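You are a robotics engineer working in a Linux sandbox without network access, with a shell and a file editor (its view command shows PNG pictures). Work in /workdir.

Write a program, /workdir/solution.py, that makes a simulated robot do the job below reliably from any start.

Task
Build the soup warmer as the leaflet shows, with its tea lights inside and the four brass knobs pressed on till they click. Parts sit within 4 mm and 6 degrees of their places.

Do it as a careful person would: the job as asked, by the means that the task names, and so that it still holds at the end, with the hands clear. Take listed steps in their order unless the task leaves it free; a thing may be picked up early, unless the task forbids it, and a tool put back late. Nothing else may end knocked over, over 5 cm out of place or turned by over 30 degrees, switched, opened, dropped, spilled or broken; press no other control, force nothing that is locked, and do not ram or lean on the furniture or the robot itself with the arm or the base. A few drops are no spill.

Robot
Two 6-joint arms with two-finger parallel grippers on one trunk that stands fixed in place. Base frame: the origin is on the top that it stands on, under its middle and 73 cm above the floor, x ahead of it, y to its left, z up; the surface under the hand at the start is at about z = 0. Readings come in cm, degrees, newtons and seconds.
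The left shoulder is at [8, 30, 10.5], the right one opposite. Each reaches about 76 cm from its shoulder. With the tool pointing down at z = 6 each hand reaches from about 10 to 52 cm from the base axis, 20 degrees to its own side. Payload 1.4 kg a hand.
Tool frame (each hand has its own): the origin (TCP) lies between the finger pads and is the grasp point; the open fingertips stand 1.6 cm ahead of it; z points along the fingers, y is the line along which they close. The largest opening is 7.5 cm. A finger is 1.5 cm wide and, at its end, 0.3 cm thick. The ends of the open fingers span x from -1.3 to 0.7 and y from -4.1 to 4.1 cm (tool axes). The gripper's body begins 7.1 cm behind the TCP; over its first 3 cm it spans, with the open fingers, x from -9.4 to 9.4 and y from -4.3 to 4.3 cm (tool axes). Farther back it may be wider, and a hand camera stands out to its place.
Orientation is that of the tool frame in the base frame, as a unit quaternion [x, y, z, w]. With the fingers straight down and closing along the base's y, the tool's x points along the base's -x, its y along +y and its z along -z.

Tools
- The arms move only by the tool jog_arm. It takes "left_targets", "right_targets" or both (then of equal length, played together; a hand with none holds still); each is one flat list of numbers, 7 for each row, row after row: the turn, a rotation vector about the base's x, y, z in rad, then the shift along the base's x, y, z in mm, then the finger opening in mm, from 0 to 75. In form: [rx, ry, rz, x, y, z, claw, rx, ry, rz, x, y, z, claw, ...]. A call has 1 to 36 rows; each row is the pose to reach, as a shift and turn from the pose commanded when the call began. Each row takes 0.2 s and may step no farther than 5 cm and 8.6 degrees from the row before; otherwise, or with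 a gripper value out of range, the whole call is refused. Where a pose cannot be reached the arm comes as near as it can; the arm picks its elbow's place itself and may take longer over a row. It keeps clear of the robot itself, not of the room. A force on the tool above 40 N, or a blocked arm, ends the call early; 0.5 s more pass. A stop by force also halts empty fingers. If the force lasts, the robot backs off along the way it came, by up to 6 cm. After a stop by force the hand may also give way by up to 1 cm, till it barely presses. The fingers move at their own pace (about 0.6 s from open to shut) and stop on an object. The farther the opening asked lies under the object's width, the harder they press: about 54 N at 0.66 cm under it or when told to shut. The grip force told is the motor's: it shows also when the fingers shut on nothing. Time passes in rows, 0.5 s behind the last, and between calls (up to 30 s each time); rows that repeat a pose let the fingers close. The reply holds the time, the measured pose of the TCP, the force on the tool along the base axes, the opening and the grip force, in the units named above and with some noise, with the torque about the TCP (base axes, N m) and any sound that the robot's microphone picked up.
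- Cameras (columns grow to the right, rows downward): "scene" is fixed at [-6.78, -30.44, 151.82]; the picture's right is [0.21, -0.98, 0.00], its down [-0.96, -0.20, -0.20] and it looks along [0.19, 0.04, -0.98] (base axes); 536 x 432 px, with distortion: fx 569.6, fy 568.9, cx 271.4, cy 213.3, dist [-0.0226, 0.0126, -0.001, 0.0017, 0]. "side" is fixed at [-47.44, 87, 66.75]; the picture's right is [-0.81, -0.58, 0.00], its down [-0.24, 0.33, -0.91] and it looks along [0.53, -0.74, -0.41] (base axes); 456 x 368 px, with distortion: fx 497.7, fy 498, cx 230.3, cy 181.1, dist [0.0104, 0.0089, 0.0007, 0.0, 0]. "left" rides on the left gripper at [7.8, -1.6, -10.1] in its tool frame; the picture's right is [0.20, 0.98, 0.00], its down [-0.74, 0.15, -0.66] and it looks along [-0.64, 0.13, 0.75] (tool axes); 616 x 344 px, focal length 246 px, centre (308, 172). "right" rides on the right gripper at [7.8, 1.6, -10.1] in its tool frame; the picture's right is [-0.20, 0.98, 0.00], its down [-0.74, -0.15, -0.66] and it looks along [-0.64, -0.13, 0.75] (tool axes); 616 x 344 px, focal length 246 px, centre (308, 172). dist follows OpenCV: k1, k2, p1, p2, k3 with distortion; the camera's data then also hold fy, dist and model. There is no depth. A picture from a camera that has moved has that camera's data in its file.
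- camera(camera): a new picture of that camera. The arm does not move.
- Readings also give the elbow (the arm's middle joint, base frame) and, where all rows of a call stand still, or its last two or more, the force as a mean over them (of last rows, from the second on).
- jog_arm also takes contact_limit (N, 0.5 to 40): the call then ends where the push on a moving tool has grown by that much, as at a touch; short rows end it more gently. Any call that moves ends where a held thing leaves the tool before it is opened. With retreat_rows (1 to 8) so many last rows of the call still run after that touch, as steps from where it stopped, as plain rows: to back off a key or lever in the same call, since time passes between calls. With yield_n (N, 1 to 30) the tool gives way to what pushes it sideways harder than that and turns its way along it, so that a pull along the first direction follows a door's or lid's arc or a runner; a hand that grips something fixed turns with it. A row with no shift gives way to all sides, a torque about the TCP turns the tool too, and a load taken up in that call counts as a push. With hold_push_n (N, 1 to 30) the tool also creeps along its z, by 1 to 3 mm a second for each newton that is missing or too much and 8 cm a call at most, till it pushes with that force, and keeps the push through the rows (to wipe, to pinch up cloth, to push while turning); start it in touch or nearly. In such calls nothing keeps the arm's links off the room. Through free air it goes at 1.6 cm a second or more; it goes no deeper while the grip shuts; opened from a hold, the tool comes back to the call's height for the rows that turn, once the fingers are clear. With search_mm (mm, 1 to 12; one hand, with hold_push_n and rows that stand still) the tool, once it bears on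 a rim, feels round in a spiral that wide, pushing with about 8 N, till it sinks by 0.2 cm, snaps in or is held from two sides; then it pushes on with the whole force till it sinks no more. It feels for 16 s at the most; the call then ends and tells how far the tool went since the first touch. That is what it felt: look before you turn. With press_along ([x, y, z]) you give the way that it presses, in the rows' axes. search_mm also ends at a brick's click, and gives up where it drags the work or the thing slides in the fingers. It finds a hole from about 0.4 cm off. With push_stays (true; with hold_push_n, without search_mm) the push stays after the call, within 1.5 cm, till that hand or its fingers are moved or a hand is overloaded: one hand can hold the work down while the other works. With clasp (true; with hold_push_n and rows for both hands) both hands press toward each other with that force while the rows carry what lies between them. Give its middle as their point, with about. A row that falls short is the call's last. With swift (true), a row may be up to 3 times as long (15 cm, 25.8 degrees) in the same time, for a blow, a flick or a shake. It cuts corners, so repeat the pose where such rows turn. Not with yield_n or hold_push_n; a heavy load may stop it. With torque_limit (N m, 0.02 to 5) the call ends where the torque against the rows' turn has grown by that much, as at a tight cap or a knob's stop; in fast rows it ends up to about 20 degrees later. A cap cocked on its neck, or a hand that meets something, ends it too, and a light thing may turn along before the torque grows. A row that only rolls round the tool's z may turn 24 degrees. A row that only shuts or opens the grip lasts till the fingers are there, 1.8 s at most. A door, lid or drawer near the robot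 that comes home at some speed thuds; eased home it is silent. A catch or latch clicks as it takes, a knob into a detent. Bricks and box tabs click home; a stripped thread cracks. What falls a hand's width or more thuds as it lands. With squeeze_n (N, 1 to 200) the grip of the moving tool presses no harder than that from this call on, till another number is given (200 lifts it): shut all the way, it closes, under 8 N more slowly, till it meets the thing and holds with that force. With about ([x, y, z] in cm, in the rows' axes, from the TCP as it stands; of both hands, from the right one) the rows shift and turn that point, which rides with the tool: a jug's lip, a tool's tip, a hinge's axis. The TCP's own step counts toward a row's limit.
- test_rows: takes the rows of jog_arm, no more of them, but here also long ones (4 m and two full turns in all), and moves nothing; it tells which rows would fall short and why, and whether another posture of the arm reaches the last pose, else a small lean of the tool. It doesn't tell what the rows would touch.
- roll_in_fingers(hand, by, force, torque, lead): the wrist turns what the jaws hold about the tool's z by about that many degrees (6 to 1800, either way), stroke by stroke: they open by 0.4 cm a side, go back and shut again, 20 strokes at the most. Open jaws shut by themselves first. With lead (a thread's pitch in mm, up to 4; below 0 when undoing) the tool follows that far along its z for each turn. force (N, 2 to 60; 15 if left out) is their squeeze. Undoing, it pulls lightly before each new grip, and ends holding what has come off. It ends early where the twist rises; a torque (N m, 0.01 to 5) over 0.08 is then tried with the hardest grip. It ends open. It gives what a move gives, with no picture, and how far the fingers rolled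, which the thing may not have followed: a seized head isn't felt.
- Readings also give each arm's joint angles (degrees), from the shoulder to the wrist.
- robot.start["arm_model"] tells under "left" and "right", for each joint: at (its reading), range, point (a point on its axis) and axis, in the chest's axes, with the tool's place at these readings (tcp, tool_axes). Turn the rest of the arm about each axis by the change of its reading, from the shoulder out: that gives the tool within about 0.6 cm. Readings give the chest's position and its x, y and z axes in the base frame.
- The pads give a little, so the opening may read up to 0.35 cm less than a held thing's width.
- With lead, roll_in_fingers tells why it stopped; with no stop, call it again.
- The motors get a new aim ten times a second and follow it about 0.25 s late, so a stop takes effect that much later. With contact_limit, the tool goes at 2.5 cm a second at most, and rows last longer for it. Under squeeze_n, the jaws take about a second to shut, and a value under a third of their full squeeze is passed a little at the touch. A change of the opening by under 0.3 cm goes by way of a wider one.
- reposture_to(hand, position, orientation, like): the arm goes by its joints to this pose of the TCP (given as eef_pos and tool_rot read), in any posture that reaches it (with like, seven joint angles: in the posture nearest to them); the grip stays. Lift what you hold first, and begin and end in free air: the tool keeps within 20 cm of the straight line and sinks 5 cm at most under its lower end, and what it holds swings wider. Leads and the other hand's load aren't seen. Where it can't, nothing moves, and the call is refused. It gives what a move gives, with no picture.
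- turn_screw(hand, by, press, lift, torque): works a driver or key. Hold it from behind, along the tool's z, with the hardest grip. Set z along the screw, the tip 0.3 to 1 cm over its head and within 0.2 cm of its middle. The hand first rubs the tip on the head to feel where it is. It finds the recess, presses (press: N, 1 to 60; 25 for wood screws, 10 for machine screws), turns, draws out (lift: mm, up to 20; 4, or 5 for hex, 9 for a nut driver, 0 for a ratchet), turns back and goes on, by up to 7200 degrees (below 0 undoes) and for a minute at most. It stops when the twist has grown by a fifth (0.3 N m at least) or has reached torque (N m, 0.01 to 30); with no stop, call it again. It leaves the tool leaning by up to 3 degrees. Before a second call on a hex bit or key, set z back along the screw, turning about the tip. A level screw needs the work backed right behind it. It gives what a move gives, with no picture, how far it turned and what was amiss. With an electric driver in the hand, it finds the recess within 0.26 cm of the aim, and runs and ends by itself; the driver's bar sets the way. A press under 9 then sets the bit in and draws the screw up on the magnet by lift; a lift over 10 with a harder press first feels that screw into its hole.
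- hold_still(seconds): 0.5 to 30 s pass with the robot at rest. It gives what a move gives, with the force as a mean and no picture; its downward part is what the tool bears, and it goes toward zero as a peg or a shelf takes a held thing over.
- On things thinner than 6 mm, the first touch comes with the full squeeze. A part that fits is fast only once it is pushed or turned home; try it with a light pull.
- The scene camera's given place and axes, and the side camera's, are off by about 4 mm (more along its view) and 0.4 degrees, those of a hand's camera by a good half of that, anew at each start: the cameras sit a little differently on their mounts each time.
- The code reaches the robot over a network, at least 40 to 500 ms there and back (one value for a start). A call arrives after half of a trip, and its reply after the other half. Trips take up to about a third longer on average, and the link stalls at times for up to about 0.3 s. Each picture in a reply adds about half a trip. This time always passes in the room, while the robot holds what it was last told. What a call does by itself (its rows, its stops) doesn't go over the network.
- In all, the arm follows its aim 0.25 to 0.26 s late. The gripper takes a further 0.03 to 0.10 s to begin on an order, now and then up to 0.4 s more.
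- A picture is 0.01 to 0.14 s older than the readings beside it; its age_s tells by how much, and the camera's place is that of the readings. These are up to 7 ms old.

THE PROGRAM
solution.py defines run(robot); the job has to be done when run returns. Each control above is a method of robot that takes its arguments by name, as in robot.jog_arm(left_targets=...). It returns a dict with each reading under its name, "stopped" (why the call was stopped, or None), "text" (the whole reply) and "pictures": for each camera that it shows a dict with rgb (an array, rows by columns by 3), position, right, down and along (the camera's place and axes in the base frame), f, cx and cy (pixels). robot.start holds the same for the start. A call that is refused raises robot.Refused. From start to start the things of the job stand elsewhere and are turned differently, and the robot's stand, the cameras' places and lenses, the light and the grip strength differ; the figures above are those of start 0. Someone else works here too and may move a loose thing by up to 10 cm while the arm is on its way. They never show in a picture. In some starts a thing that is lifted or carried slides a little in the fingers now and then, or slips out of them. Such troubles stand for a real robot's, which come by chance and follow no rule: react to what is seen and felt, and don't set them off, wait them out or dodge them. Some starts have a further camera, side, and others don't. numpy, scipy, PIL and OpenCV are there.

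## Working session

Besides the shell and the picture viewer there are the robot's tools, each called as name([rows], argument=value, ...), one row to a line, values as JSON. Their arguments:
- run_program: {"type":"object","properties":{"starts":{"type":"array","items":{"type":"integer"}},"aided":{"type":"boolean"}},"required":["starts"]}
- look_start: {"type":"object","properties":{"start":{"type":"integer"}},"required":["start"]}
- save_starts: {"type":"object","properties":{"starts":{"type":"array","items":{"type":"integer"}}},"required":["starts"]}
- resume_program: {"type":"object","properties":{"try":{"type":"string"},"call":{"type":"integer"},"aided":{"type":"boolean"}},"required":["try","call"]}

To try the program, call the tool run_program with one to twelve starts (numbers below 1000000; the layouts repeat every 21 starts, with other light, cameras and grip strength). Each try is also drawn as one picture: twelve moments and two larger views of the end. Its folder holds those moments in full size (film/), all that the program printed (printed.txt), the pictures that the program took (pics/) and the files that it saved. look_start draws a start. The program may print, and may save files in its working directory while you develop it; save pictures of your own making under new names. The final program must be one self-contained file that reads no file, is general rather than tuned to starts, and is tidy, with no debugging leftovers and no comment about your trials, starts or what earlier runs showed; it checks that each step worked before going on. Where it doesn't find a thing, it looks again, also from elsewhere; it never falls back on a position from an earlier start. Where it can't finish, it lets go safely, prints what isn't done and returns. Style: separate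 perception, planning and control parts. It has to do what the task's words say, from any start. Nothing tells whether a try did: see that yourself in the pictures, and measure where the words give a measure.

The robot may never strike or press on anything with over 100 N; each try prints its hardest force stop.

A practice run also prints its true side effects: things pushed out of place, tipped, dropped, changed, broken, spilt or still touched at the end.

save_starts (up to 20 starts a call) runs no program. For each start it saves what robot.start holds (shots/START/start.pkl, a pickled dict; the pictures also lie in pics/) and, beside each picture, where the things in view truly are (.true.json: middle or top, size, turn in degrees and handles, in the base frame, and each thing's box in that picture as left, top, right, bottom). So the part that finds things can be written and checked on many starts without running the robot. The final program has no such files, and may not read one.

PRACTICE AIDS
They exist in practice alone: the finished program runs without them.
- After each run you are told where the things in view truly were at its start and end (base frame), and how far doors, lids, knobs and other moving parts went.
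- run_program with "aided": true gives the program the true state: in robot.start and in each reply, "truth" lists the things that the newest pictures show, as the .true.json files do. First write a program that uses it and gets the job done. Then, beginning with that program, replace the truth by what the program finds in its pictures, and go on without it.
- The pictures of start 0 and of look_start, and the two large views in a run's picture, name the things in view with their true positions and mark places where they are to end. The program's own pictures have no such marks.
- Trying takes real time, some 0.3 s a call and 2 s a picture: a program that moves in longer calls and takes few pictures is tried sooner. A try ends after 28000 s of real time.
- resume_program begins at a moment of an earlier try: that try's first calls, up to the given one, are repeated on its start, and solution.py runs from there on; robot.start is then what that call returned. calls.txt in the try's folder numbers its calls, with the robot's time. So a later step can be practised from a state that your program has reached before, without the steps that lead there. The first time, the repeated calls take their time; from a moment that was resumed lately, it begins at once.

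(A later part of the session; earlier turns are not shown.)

```bash
cd /workdir && cat src/30_views.py src/40_survey.py
```

```text
# =====================================================================================
# PERCEPTION: pictures, and shapes fitted to the edges in them
# =====================================================================================

CUES = {
    "dark": lambda r, g, b: -np.log(np.maximum(np.maximum(r, g), b) + 15) / 2,
    "bright": lambda r, g, b: np.log(np.minimum(np.minimum(r, g), b) + 15),
    "grey": lambda r, g, b: 4 * (b - r) / (r + g + b + 30),
    "wood": lambda r, g, b: 2 * (r - b) / (r + g + b + 30),
    "brass": lambda r, g, b: 3 * (g - b) / (r + g + b + 30),
    "red": lambda r, g, b: 2 * (r - g) / (r + g + b + 30),
}
LOOKS = {"white": ("bright", "grey"), "iron": ("grey", "bright", "dark"), "any": ("dark", "bright"),
         "glaze": ("red", "dark", "bright"), "stripe": ("dark",)}

Fit = namedtuple("Fit", "frame support count doubt information")


def sample(image, pixels):
    pixels = pixels.astype(np.float32)
    return cv2.remap(image, pixels[..., 0], pixels[..., 1], cv2.INTER_CUBIC, borderMode=cv2.BORDER_REPLICATE)


def camera_pose(picture):
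    axes = np.transpose([picture["right"], picture["down"], picture["along"]])
    return pose(picture["position"], Rotation.from_matrix(axes).as_matrix())


class View:
    """A picture, the pose it was taken from, and a mask of the pixels that the robot covers."""

    def __init__(self, picture):
        self.colours = cv2.GaussianBlur(picture["rgb"].astype(np.float32), (0, 0), 0.6)
        self.frame = camera_pose(picture)
        self.focal = np.array([picture["f"], picture.get("fy", picture["f"])])
        self.centre = np.array([picture["cx"], picture["cy"]])
        self.distortion = picture.get("dist")
        self.covered = np.zeros(self.colours.shape[:2], np.uint8)
        self.cues = {}

    @property
    def eye(self):
        return self.frame[:3, 3]

    def cue(self, name):
        if name not in self.cues:
            self.cues[name] = CUES[name](*cv2.split(self.colours))
        return self.cues[name]

    def project(self, points):
        """Pixels of points; those behind the camera land far outside the picture."""
        local = (points - self.eye) @ self.frame[:3, :3]
        flat = np.where(local[..., 2:] > 1, local[..., :2] / np.maximum(local[..., 2:], 1), 9.0)
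        if self.distortion is not None:
            k1, k2, p1, p2, k3 = self.distortion
            x, y = flat[..., 0], flat[..., 1]
            r = np.minimum(x * x + y * y, 1.0)
            flat = flat * (1 + r * (k1 + r * (k2 + r * k3)))[..., None] + np.stack(
                [2 * p1 * x * y + p2 * (r + 2 * x * x), p1 * (r + 2 * y * y) + 2 * p2 * x * y], -1)
        return flat * self.focal + self.centre

    def cover(self, points, border):
        """Mask the convex hull of some points."""
        hull = cv2.convexHull(np.round(self.project(points)).astype(np.int32))
        cv2.fillConvexPoly(self.covered, hull, 1)
        cv2.polylines(self.covered, [hull], True, 1, 2 * border)

    def cover_balls(self, centres, radii):
        depths = (centres - self.eye) @ self.frame[:3, 2]
        for pixel, radius, depth in zip(np.round(self.project(centres)).astype(int).tolist(), radii, depths):
            if depth > 1.5 * radius:
                cv2.circle(self.covered, pixel, round(radius * self.focal[0] / depth), 1, -1)

    def sees(self, points, hiders=()):
        """Which points are in the picture, and behind neither the robot nor a hider (shape, frame)."""
        pixels = np.round(self.project(points)).astype(int)
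        seen = ((pixels > 3) & (pixels < np.array(self.covered.shape[::-1]) - 4)).all(1)
        seen[seen] = self.covered[pixels[seen, 1], pixels[seen, 0]] == 0
        for shape, frame in hiders:
            rays, middle = unit(points - self.eye), frame[:3, 3] - self.eye
            near = seen & (middle @ middle - (rays @ middle) ** 2 < shape.radius ** 2)
            if near.any():
                seen[near] = ~shape.hides(carry(inverse(frame), self.eye), carry(inverse(frame), points[near]))
        return seen

    def edges(self, shape, frame, reach, hiders):
        """Seeks the shape's edges within reach pixels of where the frame puts them.

        Gives for each edge point its pixels of travel per step of the frame, how far off
        the edge was found, and whether it was found at all.
        """
        points, tangents, outward, looks = shape.outline(carry(inverse(frame), self.eye), 1 / self.focal[0])
        points = carry(frame, points)
        keep = self.sees(points, hiders)
        if not keep.any():
            return np.zeros((0, 6)), np.zeros(0), np.zeros(0, bool)
        points, looks, pixels = points[keep], looks[keep], self.project(points[keep])
        travel = (self.project(points[:, None] + np.eye(3) * 1e-3) - pixels[:, None]) * 1e3
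        along, out = (np.einsum("ni,nij->nj", way[keep] @ frame[:3, :3].T, travel) for way in (tangents, outward))
        normals = unit(along[:, ::-1] * (-1, 1))
        normals *= np.sign((normals * out).sum(1, keepdims=True))
        steps = np.arange(-reach - 2, reach + 2.1, 0.5)
        lines = pixels[:, None] + steps[:, None] * normals[:, None]
        colours = sample(self.colours, lines)
        sharpness = np.linalg.norm(colours[:, 5:-3] - colours[:, 3:-5], axis=2)
        contrast = np.zeros_like(sharpness)
        for look in set(looks):
            chosen = looks == look
            values = [sample(self.cue(name), lines[chosen]) for name in LOOKS.get(look, [look])]
            contrast[chosen] = np.max([value[:, 1:-7] - value[:, 7:-1] for value in values], axis=0)
        before, here, after = sharpness[:, :-2], sharpness[:, 1:-1], sharpness[:, 2:]
        merit = np.clip(contrast[:, 1:-1] / 0.25, 0, 1) * np.sqrt(here) * (here >= before) * (here >= after)
        merit *= 1 - 0.4 * (steps[5:-5] / reach) ** 2
        best = np.arange(len(merit)), merit.argmax(1)
        bend = before[best] - 2 * here[best] + after[best] - 1e-6
        offsets = steps[5:-5][best[1]] + 0.5 * np.clip((before[best] - after[best]) / (2 * bend), -0.5, 0.5)
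        pull = np.einsum("nij,nj->ni", travel, normals)
        found = (contrast[:, 1:-1][best] > 0.1) & (merit[best] > 1)
        return np.c_[pull, np.cross(points - frame[:3, 3], pull)], offsets, found


def fit(shape, guess, views, spread, reach, hiders=(), axes=None):
    """The shape's pose that best suits the views, each of several views being allowed a small shift of its own.

    Spread says how far off the guess may be along and about the axes of its own or the given frame (cm and degrees).
    """
    axes = guess if axes is None else axes
    local = np.kron(np.eye(2), axes[:3, :3].T)
    local[:3, 3:] = local[:3, :3] @ np.cross(np.eye(3), guess[:3, 3] - axes[:3, 3])
    prior = block_diag(local / (np.array(spread) * (1, 1, 1, DEG, DEG, DEG))[:, None],
                       np.eye(3 * len(views)) / (0.12 if len(views) > 1 else 0.001))
    frame, shifts = guess, np.zeros((len(views), 3))
    for reach in [r for r in (30, 20, 12, 8, 5, 3, 2, 2) if r <= reach]:
        slopes, offsets, found = zip(*(view.edges(shape, shifted(frame, shift), reach, hiders) for view, shift in zip(views, shifts)))
        slopes = np.hstack([np.vstack(slopes), block_diag(*(part[:, :3] for part in slopes))])
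        offsets, found = np.concatenate(offsets), np.concatenate(found)
        drift, step = prior @ np.r_[gap(guess, frame), shifts.ravel()], np.zeros(len(prior))
        for scale in np.geomspace(reach, max(0.4, reach / 5), 6):
            weighted = slopes.T * found / (1 + ((offsets - slopes @ step) / scale) ** 2)
            information = weighted @ slopes
            step = np.linalg.solve(information + prior.T @ prior, weighted @ offsets - prior.T @ drift)
        frame, shifts = nudged(frame, step[:6]), shifts + step[6:].reshape(-1, 3)
    support = np.sum(found / (1 + ((offsets - slopes @ step) / 0.7) ** 4)) / max(len(found), 1)
    doubt = math.sqrt(np.trace(np.linalg.inv(information + prior.T @ prior)[:3, :3]))
    return Fit(frame, support, len(found), doubt, information[:6, :6])


# =====================================================================================
# PERCEPTION: finding things on a map of the table that is laid out from the pictures
# =====================================================================================

CELL = 0.3
MAP = np.stack(np.meshgrid(np.arange(-6, 66, CELL), np.arange(-80, 80, CELL), [0.0], indexing="ij"), -1)[:, :, 0]

# What marks a round kind out: the weights of log red, green and blue in its cue, five radii from its core
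# outward, the cue's fall across its edge, the unevenness that it may have, and its excess over the table.
Sign = namedtuple("Sign", "weights radii fall unevenness excess least")
SIGNS = {CUPS: Sign((1, -1, 0), (1.2, 1.6, 2.0, 2.6, 3.2), 0.25, 2, 0.3, 0.55),
         LIGHTS: Sign((-2.5, 0, 3.5), (0.7, 1.1, 1.5, 1.9, 2.3), 0.15, 0.3, 0, 0.7),
         KNOBS: Sign((0, 1, -1), (0, 0.3, 0.6, 1.3, 1.8), 0.25, 2, 0.3, 0.7)}


def map_distances(place):
    return np.hypot(MAP[..., 0] - place[0], MAP[..., 1] - place[1])


def lay_flat(view, image, heights, hiders=()):
    """A map of an image of the view as if all things lay at these heights, and where on it the view can tell."""
    points = MAP + UP * np.asarray(heights)[..., None]
    steep = np.linalg.norm((points - view.eye)[..., :2], axis=-1) < 1.5 * (view.eye[2] - points[..., 2])
    seen = np.zeros(MAP.shape[:2], bool)
    seen[steep] = view.sees(points[steep], hiders)
    return sample(image, view.project(points)), seen


def mean_under(values, seen, stencil, share):
    """The mean of the seen values under a stencil at each cell; not-a-number where too few are seen."""
    stencil = stencil.astype(np.float32) / stencil.sum()
    total, weight = (cv2.filter2D(layer, -1, stencil, borderType=cv2.BORDER_CONSTANT) for layer in (values * seen, seen))
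    return total / np.where(weight > share, weight, np.nan)


def peaks(scores, least, spacing):
    """The cells at which the scores peak, the highest first."""
    scores, found = np.nan_to_num(scores, nan=-9), []
    while len(found) < 10 and scores.max() > least:
        found.append(np.unravel_index(scores.argmax(), scores.shape))
        scores[map_distances(MAP[found[-1]]) < spacing] = -9
    return found


def seek(views, shape, height, cue, yaws, band, spacing=15):
    """Poses at which the shape's cross-section at a height stands out from a band round it, the best first."""
    layers = [lay_flat(view, view.cue(cue), height) for view in views]
    seen = sum(layer[1].astype(np.float32) for layer in layers)
    values, seen = sum(layer[0] * layer[1] for layer in layers) / np.maximum(seen, 1), np.minimum(seen, 1)
    reach = math.ceil((shape.radius + band[1]) / CELL)
    points = np.mgrid[-reach:reach + 1, -reach:reach + 1, 0:1][..., 0].transpose(1, 2, 0) * CELL
    level = np.clip(0, shape.low[2] + 0.1, shape.high[2] - 0.1)
    scores = []
    for yaw in yaws:
        distances = shape.distance(carry(pose(UP * level, yaw=-yaw), points.reshape(-1, 3))).reshape(points.shape[:2])
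        inside, round_it = distances < CELL / 2, (distances > band[0]) & (distances < band[1])
        scores.append(np.nan_to_num(mean_under(values, seen, inside, 0.6) - mean_under(values, seen, round_it, 0.5), nan=-9))
    best, turns = np.max(scores, 0), np.argmax(scores, 0)
    return [pose(MAP[cell] + UP * (height - level), yaw=yaws[turns[cell]]) for cell in peaks(best, 0.05, spacing)]


def find(views, shape, guesses, hiders=()):
    """The level pose near one of the first guesses at which the shape's edges show best, or None."""
    fits = [fit(shape, guess, views, (1, 1, 0.01, 0.01, 0.01, 3), 5, hiders) for guess in guesses[:3]]
    fits = [found for found in fits if found.support > 0.55 and found.count > 120]
    return max(fits, key=lambda found: found.support).frame if fits else None


def spot_scores(logs, bare, sign):
    """How much each cell of a map of log colours looks like the middle of a round part.

    Bare marks the cells of the table itself. The score is not-a-number where too little is seen.
    """
    values, rays = logs @ np.float32(sign.weights), []
    for way in circle(12):
        core, inner, edge, beyond, outer = (
            cv2.warpAffine(values, np.c_[np.eye(2), -way[1::-1] * radius / CELL], values.shape[::-1], borderValue=np.nan)
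            for radius in sign.radii)
        fall = np.fmax(edge - outer, (inner + edge - beyond - outer) / 2)
        rays.append(np.clip(fall / sign.fall, -0.5, 1) - np.minimum(abs(core - inner) / sign.unevenness, 1))
    count = np.isfinite(rays).sum(0)
    scores = np.nansum(rays, 0) / np.sqrt(12 * np.where(count < 7, np.nan, count))
    if bare.sum() > 300:
        tints = values - 0.6 * sum(sign.weights) * logs[..., 2]   # less swayed by shadow than the cue itself
        cores = mean_under(np.nan_to_num(tints), np.float32(np.isfinite(tints)), np.ones((5, 5)), 0.01)
        scores -= np.clip((np.median(tints[bare]) + sign.excess - cores) / 0.3, 0, 1)
    return scores


class Chart:
    """Keeps the world's list of round parts up to date with every picture of the table.

    For each kind it holds the blend of all views' scores and the best score of a close view. Its
    urge says how much each cell is in need of a close view.
    """

    def __init__(self, world):
        self.world, self.rejected, self.lenience = world, [], 0
        self.blends, self.bests = ({kind: np.full(MAP.shape[:2], np.nan) for kind in SIGNS} for _ in range(2))
        self.urge = np.ones(MAP.shape[:2])

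    def add(self, view, trust):
        """Blends a view in; trust is its share against what was seen before."""
        world, ground = self.world, self.world.ground(MAP)
        hiders = [solid for solid in world.hiders() if not isinstance(solid[0], Lathe)] + world.built()
        colours, seen = lay_flat(view, view.colours, ground + 1.5, hiders)
        seen &= world.on_table(MAP, 0.5)
        close = (map_distances(view.eye) < 1.2 * view.eye[2]) & (view.eye[2] < 45)
        self.urge *= np.where(cv2.blur(np.float32(seen), (13, 13)) < 0.6, 1, np.where(close, 0.1, 0.85))
        logs = np.where(seen[..., None], np.log(np.maximum(colours, 0) + 15), np.float32(np.nan))
        for kind, old in self.blends.items():
            if world.empty_seats(kind):
                new = np.where(world.on_table(MAP, 2), spot_scores(logs, seen & (ground == 0), SIGNS[kind]), np.nan)
                self.blends[kind] = np.where(np.isnan(old), new, np.where(np.isnan(new), old, old + trust * (new - old)))
                self.bests[kind] = np.fmax(self.bests[kind], np.where(close, new, np.nan))
        self.list_spots()

    def forget(self, thing):
        """Notes that a part is not at its place any more."""
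        self.world.loose = [other for other in self.world.loose if other is not thing]
        if thing.kind.round:
            distances = map_distances(thing.frame[:3, 3])
            self.blends[thing.kind][distances < 1.8] = self.bests[thing.kind][distances < 2.5] = 0
            self.list_spots()

    def reject(self, thing):
        """Notes that a spot turned out to hold no such part; the second time it is given up."""
        self.rejected.append(thing)
        self.forget(thing)

    def pardon(self, kind):
        """Gives the rejected spots another chance."""
        if not kind.round:
            self.world.loose += [Thing(kind, thing.frame) for thing in self.rejected if thing.kind is kind]
        self.rejected = []
        self.list_spots()

    def miss(self, place):
        """Notes that a part has gone from a place, so that the search for it begins there."""
        self.urge += 5 * np.exp(-(map_distances(place) / 13) ** 2)

    def blind_spot(self, near):
        """The place that is most in need of a close view, counting those near a point for more."""
        need = self.urge * self.world.on_table(MAP, 2) * np.exp(-map_distances(near) / 60)
        for shape, frame in self.world.hiders():
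            under = map_distances(frame[:3, 3]) < shape.radius
            need[under] *= shape.distance(carry(inverse(frame), MAP[under] + UP * 1.5)) > 0.8
        place = MAP.reshape(-1, 3)[cv2.GaussianBlur(need, (0, 0), 4 / CELL).argmax()]
        self.urge[map_distances(place) < 7] *= 0.3
        return place

    def list_spots(self):
        """Lists the likeliest spots of each kind, as many as there are parts still to be found."""
        world = self.world
        world.loose = [thing for thing in world.loose if thing.examined or not thing.kind.round]
        for kind, sign in SIGNS.items():
            for cell in peaks(np.fmax(self.blends[kind], 0.85 * self.bests[kind]), sign.least - self.lenience, 2.5):
                frame = resting(kind, MAP[cell], np.eye(3), world)
                room = min(shape.distance(carry(inverse(other), frame[None, :3, 3]))[0] for shape, other in world.furnishings())
                misses = sum(thing.kind is kind and apart(frame, thing.frame) < 2.5 for thing in self.rejected)
                if room > 0.4 * kind.shape.high[0] and misses < 2 and len(world.of_kind(kind)) < len(world.empty_seats(kind)):
                    world.loose.append(Thing(kind, frame))


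def resting(kind, place, attitude, world):
    """The pose of a round part that rests at a place on the table in some attitude."""
    height = world.ground(np.array([place]))[0] - kind.shape.bottom(pose(rotation=attitude))
    return pose((place[0], place[1], height), attitude)


def fit_round(thing, views, world):
    """Fits a round part near where it was spotted, trying every way in which it can stand, lean or lie."""
    kind, hiders, place, fits = thing.kind, world.hiders(thing), thing.frame[:3, 3], []
    at_a_step = np.ptp(world.ground(place + circle(12) * (kind.shape.high[0] + 1))) > 0
    for lean, ways in [(0, 1), (22, 6)] + [(180, 1), (90, 8), (158, 4)] * (kind is KNOBS):
        slack, handicap = 0.01 if ways == 1 else 12, 0 if lean % 90 == 0 else 0.04 if at_a_step else 0.15
        for way in circle(ways):
            guess = resting(kind, place, turn(way * lean * DEG), world)
            found = fit(kind.shape, guess, views, (0.7, 0.7, 0.5, slack, slack, 0.01), 20, hiders)
            fits.append((found.support - handicap, found))
    return max(fits, key=lambda pair: pair[0])[1]


def fit_level(thing, views, world):
    """Fits a tile or the grate, which rests level near where it was seen."""
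    shape, hiders = thing.kind.shape, world.hiders(thing)
    rough = fit(shape, thing.frame, views, (1.5, 1.5, 0.01, 0.01, 0.01, 3), 20, hiders)
    return fit(shape, rough.frame, views, (0.3, 0.3, 0.3, 0.3, 0.3, 1), 5, hiders)


def refit_part(thing, guess, view, world):
    """Fits an examined part once more, in the view of the hand that hovers over it."""
    spread = 0.3, 0.3, 0.07, 0.5, 0.5, 0.01 if thing.kind.round else 0.5
    fits = [fit(thing.kind.shape, guess, [view], spread, reach, world.hiders(thing)) for reach in (5, 12)]
    return max(fits, key=lambda found: found.support)


def levelled(frame, height):
    return pose((*frame[:2, 3], height), yaw=yaw_of(frame))


def find_base(views):
    """The base's pose as the views show it, or None."""
    guesses = seek(views, BASE_HULL, 1.3, "dark", np.arange(0, 180, 6) * DEG, (0.6, 2))
    return find(views, BASE, [levelled(guess, 0) for guess in guesses])


def find_grate(views):
    return find(views, GRATE, seek(views, GRATE, 2.4, "grey", np.arange(0, 180, 3) * DEG, (0.5, 1.4)))


def find_stock(views, world):
    """Enters the grate, the rack of tiles, the boards under them and the leaflet; tells whether all were found."""
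    grate = find_grate(views)
    rack = find(views, RACK, seek(views, RACK, 3.7, "grey", np.arange(-120, -59, 3) * DEG, (1.7, 2.5)))
    if grate is None or rack is None:
        for frame, side in ((grate, -1), (rack, 1)):
            world.middle = world.middle if frame is None else np.array([frame[0, 3] - 6, frame[1, 3] + side * 30.5, 0])
        return False
    world.loose.append(Thing(GRATES, grate))
    world.loose += [Thing(LONG_TILES if half > 7 else SHORT_TILES, rack @ pose((x, y, 0))) for x, y, half in RACK_PLACES]
    world.boards = [fit(BOARD, pose((frame[0, 3] - 6, frame[1, 3], 0)), views, (0.5, 0.5, 0.01, 0.01, 0.01, 1), 3).frame
                    for frame in (grate, rack)]
    world.middle = (world.boards[0][:3, 3] + world.boards[1][:3, 3]) / 2
    world.fixtures = [(CLIPS, rack), (LEAFLET, pose(world.middle + (15.5, 0, 0), LEAFLET_LEAN))]
    return True


def refit_board(board, views, world):
    found = fit(BOARD, board, views, (0.3, 0.3, 0.05, 0.01, 0.01, 0.3), 12, world.hiders())
    return levelled(found.frame, 0) if found.support > 0.5 and found.count > 25 else board


def catch_base(view, world):
    """Fits the base in a close view whose camera may be some centimetres and degrees from where it is taken to be."""
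    fits = []
    for shift in np.vstack([np.zeros(3), 2 * circle(6), 4 * circle(10)]) @ view.frame[:3, :3].T:
        rough = fit(BASE, shifted(world.base, shift), [view], (1.5, 1.5, 1.5, 1, 1, 1), 20, world.parts())
        fits.append(fit(BASE, rough.frame, [view], (2, 2, 2, 5, 5, 5), 12, world.parts()))
        if fits[-1].support > 0.85:
            break
    return max(fits, key=lambda found: found.support)


def refit_base(view, world, hiders):
    """The base's pose as one close view shows it past some more hiders, or None if the view belies it."""
    (assembly, others), fits = world.assembly(), []
    for spread, reach in ((0.3, 3), (0.3, 8), (1, 20)):
        fits.append(fit(assembly, world.base, [view], spread * np.array([1, 1, 0.7, 1, 1, 2]), reach, others + hiders))
        found = max(fits, key=lambda each: each.support)
        if found.support > (0.85 if reach == 3 else 0.6) or found.count <= 20:
            break
    if found.support < 0.4 and found.count > 20:
        return None
    if found.doubt < 0.12 and found.support > 0.55:
        world.base = levelled(found.frame, 0)
    return found.frame


def sighted_seat(view, world, base, kind, index, part):
    """The place of a seat in the base's frame, drawn toward where the view shows its socket past the part, or None."""
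    socket, seat = kind.socket, kind.seats[index]
    drawn = shifted(seat, -UP * socket.depth)
    hiders = [(other.shape, base @ frame) for (other, _), frame in world.seated.items() if not other.round]
    found = fit(socket.shape, base @ drawn, [view], (0.2, 0.2, 0.02, 0.01, 0.01, 0.01), 5, hiders + [(kind.shape, part)])
    if found.support < 0.55 or found.count < 25:
        return None
    return seat[:3, 3] + socket.trust * gap(drawn, inverse(base) @ found.frame)[:3] * (1, 1, 0)


def fit_held(shape, held, view, tool, world):
    """A held part's pose in the tool's frame, allowing that it may have slid or swung between the pads."""
    hiders, pinch = [(BASE, world.base)], tool @ pose((0, 0, 0.4))

    def slipped(sag, swing):
        guess = shifted(pinch, -rise(tool) * sag) @ pose(rotation=turn([0, swing * DEG, 0])) @ inverse(pinch) @ tool @ held
        return fit(shape, guess, [view], (0.4, 0.05, 0.5, 0.6, 5, 0.6), 12, hiders, pinch)

    def merit(handicap, found):
        likeness = shape.likeness(view, found.frame, hiders + world.built()) if isinstance(shape, Tile) else 0
        return found.count * (found.support - 0.15) + 60 * max(likeness, 0.3) - handicap

    def best():
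        return max(fits, key=lambda pair: merit(*pair))[1]

    # Each fit is paired with the number of edge points that it must gain to be believed.
    fits = [(0, fit(shape, tool @ held, [view], (0.12, 0.05, 0.12, 0.6, 1.5, 0.6), 5, hiders, pinch)), (5, slipped(0, 0))]
    if not isinstance(shape, Lathe):
        fits += [(12, slipped(0, swing)) for swing in (-8, 8)]
        if best().support < 0.5:
            fits += [(20, slipped(*slip)) for slip in itertools.product((-0.7, 0.7, 1.4, 2.1), range(-18, 19, 9))]
    return inverse(tool) @ best().frame


def shows_seated(view, world, kind, seat):
    """Whether a view shows a part of this kind at a seat, which is given in the base's frame."""
    base = refit_base(view, world, [(kind.shape, world.base @ seat)])
    if base is None:
        return False
    found = fit(kind.shape, base @ seat, [view], (0.2, 0.2, 0.2, 3, 3, 0.01 if kind.round else 1), 8,
                [(BASE, base)] + [solid for solid in world.built() if not isinstance(solid[0], Lathe)])
    error = gap(base @ seat, found.frame)
    return found.support > 0.5 and found.count > (40 if kind.round else 120) and (
        norm(error[:3]) < 0.3 + kind.play and norm(error[3:]) < 4.5 * DEG)


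def foot_heights(kind, frame):
    """How high the corners of a part are over its seat, given its pose in the seat's frame."""
    return carry(frame, [kind.shape.high * (x, y, 0) * (not kind.round) for x, y in CORNERS])[:, 2]
```

```bash
cd /workdir && cat src/50_kinematics.py src/70_control.py
```

```text
# =====================================================================================
# THE ROBOT'S BUILD: kinematics, the hand's shape and the correction of the readings
# =====================================================================================

MOUNTS = {"left": pose([7.81, -1.62, -9.98], turn(np.radians([-34.39, -27.98, 74.65]))),
          "right": pose([7.81, 1.62, -10.14], turn(np.radians([-29.5, -36.28, 96.78])))}
FINGER_TIP = np.array([(0.95, 0, 1.3), (0.5, 0, 1.6), (-0.4, 0, 1.45), (-1.7, 0, -0.45), (-3.0, 0, -2.2), (1.2, 0, -1.9),
                       (0.95, 0.25, 1.3), (0.5, 0.25, 1.6), (-0.4, 0.25, 1.45), (-3.0, 0.75, -2.2), (1.2, 0.7, -1.9)])
FINGER_ROOT = np.array([(-3.0, 0, -2.2), (1.2, 0, -1.9), (-3.0, 0.75, -2.2), (1.2, 0.7, -1.9), (1.0, 2.45, -5.3),
                        (-4.5, 2.4, -5.3), (1.0, 2.45, -7.0), (1.0, 0, -7.0), (-9.0, 0, -6.6), (-9.0, 2.4, -6.6)])
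LINK_RADII = [5.0, 4.4, 3.8, 3.8, 4.0, 4.8, 4.5, 4.0, 3.5, 3.5, 3.5, 4.0, 3.8, 4.2]


def hand_view(picture, hand, opening):
    """A view from a hand's camera with the fingers and the gripper's body masked."""
    view = View(picture)
    told, view.frame = view.frame, MOUNTS[hand]
    for side, part in itertools.product((-1, 1), (FINGER_TIP, FINGER_ROOT)):
        view.cover((part + (0, opening / 2, 0)) * (1, side, 1), 5)
    view.cover(np.array([(x, y * 6.0, z) for x in (1.2, -9) for y in (-1, 1) for z in (-6.3, -7.5)]), 5)
    view.frame = told
    return view


class Fingers:
    """The edges of the two fingers that the hand's own camera sees, in the tool's frame."""

    CORNERS = np.array([(-4.3, 0, -3.77), (-0.73, 0, 1.4), (0.5, 0, 1.54), (0.68, 0.21, 1.45), (0.87, 0.6, -1.56),
                        (1.01, 1.55, -4.2)])
    OUTWARD, COUNTS = [(0, -1, 0), (0, -1, 0), (1, 0, 1), (0, 1, 0), (0, 1, 0)], [24, 5, 2, 10, 16]

    def __init__(self, opening):
        corners = self.CORNERS + (0, opening / 2, 0)
        points = np.vstack([np.linspace(a, b, 2 * count + 1)[1::2] for a, b, count in zip(corners, corners[1:], self.COUNTS)])
        ways = [np.repeat(way, self.COUNTS, 0) for way in (unit(np.diff(corners, axis=0)), self.OUTWARD)]
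        self.edges = [np.vstack([half, half * (1, -1, 1)]) for half in (points, *ways)]

    def outline(self, eye, pixel_angle):
        return (*self.edges, np.full(len(self.edges[0]), "dark"))


def fit_fingers(views, hand, opening):
    """Where the fingers appear if the camera sits as drawn; the views are merged to brighten the background."""
    view = copy.copy(views[0])
    view.colours = np.percentile([each.colours for each in views], 75, axis=0).astype(np.float32)
    view.frame, view.covered, view.cues = MOUNTS[hand], np.zeros_like(view.covered), {}
    return fit(Fingers(opening), pose(), [view], [0.25] * 6, 12)


def hand_balls(hand, opening):
    """Balls (x, y, z, radius) in the tool's frame that fill the fingers, the gripper and its camera."""
    balls = []
    for i, share in enumerate(np.linspace(0, 1, 11) ** 1.5):
        radius = 0.15 + share
        back, front = -0.75 - 7.6 * share + radius, 0.75 + 0.3 * share - radius
        for x in np.linspace(back, front, 2 if i % 2 else 3 + i // 4):
            balls += [(x, side * (opening / 2 + radius), 1.4 - 7.2 * share, radius) for side in (-1, 1)]
    balls += [(x, y, -8.0, 1.6) for x in (-7.8, -5.2, -2.6, 0) for y in (-3.2, -1.1, 1.1, 3.2)]
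    balls += [(-4.4, 0, z, 3.6) for z in (-11.5, -14, -16.6)]
    side = np.sign(MOUNTS[hand][1, 3])
    return np.array(balls + [(x, side * x / 5, -11, 1.3) for x in (1.5, 3.5, 5.5)] + [(8.6, side * 1.7, -10.9, 2.1)])


def held_balls(shape, held):
    """Balls that fill a part held at that pose in the tool's frame."""
    radius = min(shape.high - shape.low) / 2
    spans = [np.linspace(low + radius, high - radius, 1 + math.ceil((high - low - 2 * radius - 0.01) / 1.5))
             for low, high in zip(shape.low, shape.high)]
    points = np.array(list(itertools.product(*spans)))
    points = points[shape.distance(points) < 0]
    return np.c_[carry(held, points), np.full(len(points), radius)]


def link_centres(places):
    """Centres of the balls along the upper arm (the first six), the forearm and the wrist's motors."""
    shoulder, elbow, wrist, hub = places.transpose(1, 0, 2)
    hinge = unit(np.cross(elbow - shoulder, wrist - elbow))
    bend = elbow + 0.06 * (wrist - elbow) + 0.23 * np.cross(wrist - elbow, hinge)
    centres = [*np.linspace(shoulder, elbow, 6), *np.linspace(bend, wrist, 6), (wrist + hub) / 2]
    return np.stack(centres + [hub + 5.5 * unit(np.cross(hub - wrist, hinge))], 1)


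def body_balls(limb, joints, balls):
    """Centres and radii of all the balls of an arm, the hand's first."""
    tools, places = limb.forward(joints)
    hand = balls[:, :3] @ tools[:, :3, :3].transpose(0, 2, 1) + tools[:, None, :3, 3]
    return np.concatenate([hand, link_centres(places)], 1), np.r_[balls[:, 3], LINK_RADII]


class Chain:
    """One arm as its motors tell it: a swivel, three parallel joints, a side swing and a roll."""

    JOINTS = [0, 1, 3, 4, 5, 6]
    SQUARE = np.radians([0, 0, 90, 90, 90, 0])

    def __init__(self, model, chest):
        self.limits = np.radians(model["range"])[self.JOINTS]
        points, axes = np.array(model["point"])[self.JOINTS] + chest, unit(np.array(model["axis"])[self.JOINTS])
        tool = pose(np.array(model["tcp"]) + chest, Rotation.from_matrix(np.array(model["tool_axes"]).T).as_matrix())
        for i, change in enumerate(self.SQUARE - np.radians(model["at"])[self.JOINTS]):
            move = pose(points[i], turn(axes[i] * change)) @ pose(-points[i])
            points[i + 1:], axes[i + 1:], tool = carry(move, points[i + 1:]), axes[i + 1:] @ move[:3, :3].T, move @ tool
        self.signs = np.sign([axes[0, 2], axes[1, 1], axes[2, 1], axes[3, 1], axes[4, 0], axes[5, 2]])
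        self.foot = np.array([points[0, 0], points[0, 1], 0.0])
        hub = np.array([points[5, 0], points[5, 1], points[4, 2]])
        self.links = np.diff([self.foot, points[1], points[2], points[3], hub], axis=0) * (1, 0, 1)
        self.down = tool_rotation(0, 0)
        self.hub = self.down.T @ (hub - tool[:3, 3])

    def _frames(self, joints):
        angles = (np.atleast_2d(joints) - self.SQUARE) * self.signs
        swivel, pitches = axis_turns(2, angles[:, 0]), np.cumsum(angles[:, 1:4], axis=1)
        frames = [swivel] + [swivel @ axis_turns(1, pitches[:, i]) for i in range(3)]
        places = self.foot + np.cumsum([frame @ link for frame, link in zip(frames, self.links)], axis=0)
        tools = np.tile(np.eye(4), (len(angles), 1, 1))
        tools[:, :3, :3] = frames[3] @ axis_turns(0, angles[:, 4]) @ axis_turns(2, angles[:, 5]) @ self.down
        tools[:, :3, 3] = places[3] - tools[:, :3, :3] @ self.hub
        return tools, places, frames[3]

    def forward(self, joints):
        """Tool poses, and the places of shoulder, elbow, wrist and hub, for rows of joint angles."""
        tools, places, _ = self._frames(joints)
        return tools, places.transpose(1, 0, 2)

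    def loads(self, joints):
        """Gravity's torque (N m) on each joint."""
        tools, places, wrist = self._frames(joints)
        centres = [(places[0] + places[1]) / 2, (places[1] + places[2]) / 2, places[3], tools[:, :3] @ (-4, 0, -11, 1)]
        torques = np.zeros((len(tools), 6))
        for i, axis in enumerate((1, 1, 1, 0)):
            moment = sum(weight * (centre - places[i]) for weight, centre in zip((14, 10, 4.5, 10)[i:], centres[i:]))
            torques[:, i + 1] = (np.cross(UP, moment) * wrist[:, :, axis]).sum(1) / 100
        return torques * self.signs

    def posture(self, tool):
        """Joint angles for a tool pose that the motors have told."""
        return self.solve(tool, stretch=True)[0]

    def solve(self, tools, stretch=False):
        """Joint angles for a stack of tool poses; where the arm is too short, its full stretch or else not-a-number."""
        tools = np.reshape(tools, (-1, 4, 4))
        hub = tools[:, :3, 3] + tools[:, :3, :3] @ self.hub - self.foot
        swivel = np.arctan2(hub[:, 1], hub[:, 0])
        rest = axis_turns(2, -swivel) @ tools[:, :3, :3] @ self.down.T
        swing, total = -np.arcsin(np.clip(rest[:, 1, 2], -1, 1)), np.arctan2(rest[:, 0, 2], rest[:, 2, 2])
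        roll = np.arctan2(rest[:, 1, 0], rest[:, 1, 1])
        riser, upper, fore, drop = self.links[:, 2] + 1j * self.links[:, 0]
        wrist = hub[:, 2] + 1j * np.hypot(hub[:, 0], hub[:, 1]) - riser - drop * np.exp(1j * total)
        cosine = (abs(wrist) ** 2 - abs(upper) ** 2 - abs(fore) ** 2) / (2 * abs(upper) * abs(fore))
        elbow = np.arccos(np.where(abs(cosine) < 1, cosine, 1 if stretch else np.nan)) - np.angle(fore / upper)
        shoulder = np.angle(wrist) - np.angle(upper + fore * np.exp(1j * elbow))
        return np.c_[swivel, shoulder, elbow, total - shoulder - elbow, swing, roll] * self.signs + self.SQUARE

    def margin(self, joints):
        """How far each posture is from the nearest joint limit."""
        joints = np.atleast_2d(joints)
        return np.nan_to_num(np.minimum(joints - self.limits[:, 0], self.limits[:, 1] - joints).min(1), nan=-9.0)


class Limb:
    """One arm as it truly is: the chain with corrections learnt from its camera's sightings of base and fingers.

    The corrections are the joints' offsets, their give under load, the camera's seat and the foot's place.
    """

    PRIOR = np.r_[np.radians([0] * 6 + [0, 0.07, 0.05, 0.5, 0.6, 0]), np.zeros(10), -0.6 * DEG]
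    SPREAD = np.r_[np.radians([1, 1, 1.5, 2.5, 1.5, 2, 0.01, 0.05, 0.05, 0.2, 0.2, 0.01]),
                   [0.2] * 3, [0.3 * DEG] * 3, [1.5, 1.0, 0.4], [0.4 * DEG] * 2]
    JITTER = np.diag(np.r_[[0.04] * 3, [0.1 * DEG] * 3] ** 2)

    def __init__(self, hand, chain):
        self.hand, self.chain = hand, chain
        self.sightings, self.fingers, self.calibrated = [], None, False
        self.adopt(np.zeros(len(self.PRIOR)))

    def adopt(self, values):
        self.values, self.offsets, self.give = values, values[:6], values[6:12]
        self.mount = nudged(MOUNTS[self.hand], values[12:18])
        self.stand = pose(self.chain.foot + values[18:21], turn(np.r_[values[21:], 0])) @ pose(-self.chain.foot)

    def forward(self, joints):
        tools, places = self.chain.forward(joints + self.offsets + self.give * self.chain.loads(joints))
        return self.stand @ tools, carry(self.stand, places)

    def tool(self, joints):
        return self.forward(joints)[0][0]

    def solve(self, tools):
        joints = self.chain.solve(inverse(self.stand) @ tools) - self.offsets
        return joints - self.give * self.chain.loads(joints)

    def weighed(self, camera, found):
        """A fit that was made with the camera taken to be at that pose: what it saw, and how much that counts."""
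        scatter = np.linalg.inv(found.information + np.eye(6) * 1e-3) * 4 + self.JITTER
        return inverse(camera) @ found.frame, np.linalg.cholesky(np.linalg.inv(scatter)).T

    def note_base(self, joints, camera, found):
        self.sightings.append((joints, *self.weighed(camera, found)))

    def note_fingers(self, found):
        self.fingers = self.weighed(MOUNTS[self.hand], found)

    def misfits(self, base):
        errors = [self.fingers[1] @ gap(pose(), self.mount @ self.fingers[0])] if self.fingers else []
        if self.sightings:
            joints, seen, weights = map(np.array, zip(*self.sightings))
            errors += [weight @ gap(base, frame) for weight, frame in zip(weights, self.forward(joints)[0] @ self.mount @ seen)]
        return np.ravel(errors)


def calibrate(limbs, base):
    """Fits the arms' corrections and the base's place on the table to all sightings; gives that place."""
    spread = np.r_[np.tile(Limb.SPREAD, len(limbs)), 0.4, 0.4, 2 * DEG]
    values = prior = np.r_[np.tile(Limb.PRIOR, len(limbs)), base[:2, 3], yaw_of(base)]

    def misfits(trial):
        for limb, share in zip(limbs, np.split(trial[:-3], len(limbs))):
            limb.adopt(share)
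        return np.concatenate([limb.misfits(pose((*trial[-3:-1], 0), yaw=trial[-1])) for limb in limbs])

    for _ in range(3):
        errors = misfits(values)
        slopes = np.transpose([misfits(values + step * 0.01) - errors for step in np.diag(spread)]) / 0.01
        step, drift = np.zeros(len(values)), (values - prior) / spread
        for scale in (100, 10, 4, 3):
            weighted = slopes.T / (1 + ((errors + slopes @ step) / scale) ** 2)
            step = -np.linalg.solve(weighted @ slopes + np.eye(len(values)), weighted @ errors + drift)
        values = values + step * spread
    misfits(values)
    return pose((*values[-3:-1], 0), yaw=values[-1])


# =====================================================================================
# CONTROL: one arm's moves, corrected by its readings
# =====================================================================================

class Trouble(Exception):
    """A step did not go as planned."""


class NoWay(Trouble):
    """A move was found to be impossible before it began."""


SETBACKS = (Trouble, ValueError, IndexError, cv2.error)   # the last three come of a fit or a plan with no solution


def ramp(rows):
    """Shares of a way that gather speed at first and lose it at last, no step being over 1 / rows."""
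    count = max(1, math.ceil(rows)) + 2
    speeds = np.minimum(np.minimum(np.arange(count), np.arange(count)[::-1]) + 1, 3)
    return np.cumsum(speeds) / speeds.sum()


class Arm:
    """Takes true tool poses and joint angles; "told" poses are those that the motors report."""

    ROW_SHIFT, ROW_TURN = 3.5, 7.5 * DEG

    def __init__(self, robot, limb):
        self.robot, self.limb, self.hand = robot, limb, limb.hand
        self.reading, self.opening, self.clicked = robot.start, 7.5, False
        self.lead = np.zeros(3)   # of the commanded place over the told one

    def read(self, name):
        return self.reading[f"{self.hand}_{name}"]

    @property
    def told(self):
        return pose(self.read("eef_pos"), Rotation.from_quat(self.read("tool_rot")).as_matrix())

    @property
    def joints(self):
        return self.limb.chain.posture(self.told)

    @property
    def tool(self):
        return self.limb.tool(self.joints)

    @property
    def width(self):
        return self.read("grip_width")

    def targets(self, steps):
        rows = [np.r_[step[3:], 10 * step[:3], 10 * self.opening] for step in steps]
        return {f"{self.hand}_targets": np.ravel(rows).tolist()}

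    def jog(self, steps, may_stop=False, **options):
        """Plays steps from where the tool is."""
        aim = self.told[:3, 3] + self.lead + steps[-1][:3]
        try:
            self.reading = self.robot.jog_arm(**self.targets(steps), **options)
        except self.robot.Refused as refusal:
            raise Trouble(f"a move of the {self.hand} arm was refused") from refusal
        self.lead = (aim - self.told[:3, 3]) * (not self.reading["stopped"] and "hold_push_n" not in options)
        self.clicked |= any(sound in str(self.reading.get("heard")) for sound in ("snap", "click"))
        if self.reading["stopped"] and not may_stop:
            raise Trouble(f"the {self.hand} arm {self.reading['stopped']}")

    def first_refused(self, route):
        """The first posture along a route in which the robot says that it would meet itself, or None."""
        legs = [self.joints, *route]
        postures = np.vstack([np.linspace(a, b, 1 + 36 // len(route))[1:] for a, b in zip(legs, legs[1:])])
        try:
            reply = self.robot.test_rows(**self.targets([gap(self.told, tool) for tool in self.limb.chain.forward(postures)[0]]))
        except self.robot.Refused:
            return None
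        row = re.search(r"\(row (\d+): the arm would meet", reply["text"])
        return postures[int(row[1]) - 1] if row else None

    def step_to(self, tool):
        joints = self.limb.solve(tool)
        if self.limb.chain.margin(joints)[0] < -DEG:
            raise Trouble("a pose is out of reach")
        return gap(self.told, self.limb.chain.forward(joints)[0][0])

    def sweep(self, goal):
        """Runs the joints straight to a posture."""
        for _ in range(4):
            start, told = self.joints, self.told
            tools = self.limb.chain.forward(np.linspace(start, goal, 9))[0]
            steps = np.array([gap(a, b) for a, b in zip(tools, tools[1:])])
            rows = 8 * max(np.linalg.norm(steps[:, :3], axis=1).max() / self.ROW_SHIFT,
                           np.linalg.norm(steps[:, 3:], axis=1).max() / self.ROW_TURN)
            share = min(1, 22 / max(rows, 1))
            tools = self.limb.chain.forward(start + ramp(rows * share)[:, None] * share * (goal - start))[0]
            self.jog([gap(told, tool) for tool in tools])
            self.lead = np.clip(self.lead, -0.4, (0.4, 0.4, 1.5))
            if share == 1:
                break

    def slide(self, step, pace=2.0, **options):
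        """Moves the tool by a step in a straight line, at pace cm a row."""
        rows = max(norm(step[:3]) / pace, norm(step[3:]) / self.ROW_TURN)
        self.jog(ramp(min(rows, 34))[:, None] * step if rows > 1 else [step], **options)

    def glide(self, tool, pace=2.0, **options):
        self.slide(self.step_to(tool), pace, **options)

    def wriggle(self, tool, radius):
        """Moves the tool to a pose in small circles, so that a part that rests on a rim finds its way in."""
        shares = np.linspace(0, 1, 19)[1:, None]
        circling = radius * np.sin(math.pi * shares) * np.tile(circle(9), (2, 1))
        self.jog(np.minimum(4 * shares, 1) * self.step_to(tool) + np.pad(circling, ((0, 0), (0, 3))))

    def relax(self):
        """Takes the command back to the tool if something holds the tool back; tells whether it had to."""
        strain = self.lead * (1, 1, self.lead[2] < 0)
        if norm(strain) > 1:
            self.slide(np.r_[-0.8 * strain, 0, 0, 0])
        return norm(strain) > 1

    def settle(self, tool, tolerance=0.06, tries=4):
        """Works the tool onto a pose against the joints' friction and sag, but not against what blocks it."""
        last = np.zeros(6)
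        for _ in range(tries):
            step = self.step_to(tool)
            if max(norm(step[:3] * (1, 1, 0.5)), 8 * norm(step[3:])) < tolerance:
                break
            last = step * (0.6 if step[:3] @ last[:3] < 0 else 1)
            self.slide(last)
            if self.relax():
                break

    def rise(self, height):
        """Lifts the tool by that much, or as far as the arm can; a part that it leaves behind may halt it once."""
        tools = raised(np.array([self.tool] * 4), height * np.array([[1], [0.75], [0.5], [0.25]]))
        for tool in tools[self.limb.chain.margin(self.limb.solve(tools)) > 0][:1]:
            self.glide(tool, may_stop=True)
            if self.reading["stopped"]:
                self.glide(tool)

    def fingers(self, opening, **options):
        self.opening = opening
        self.jog([np.zeros(6)], may_stop=True, **options)

    def press(self, force):
        """Pushes straight down for a moment, and eases off."""
        for push in (force, 2):
            self.jog([np.zeros(6)] * 10, may_stop=True, hold_push_n=push, press_along=[0, 0, -1])
        self.slide(np.r_[UP * 0.2, 0, 0, 0], may_stop=True)
```

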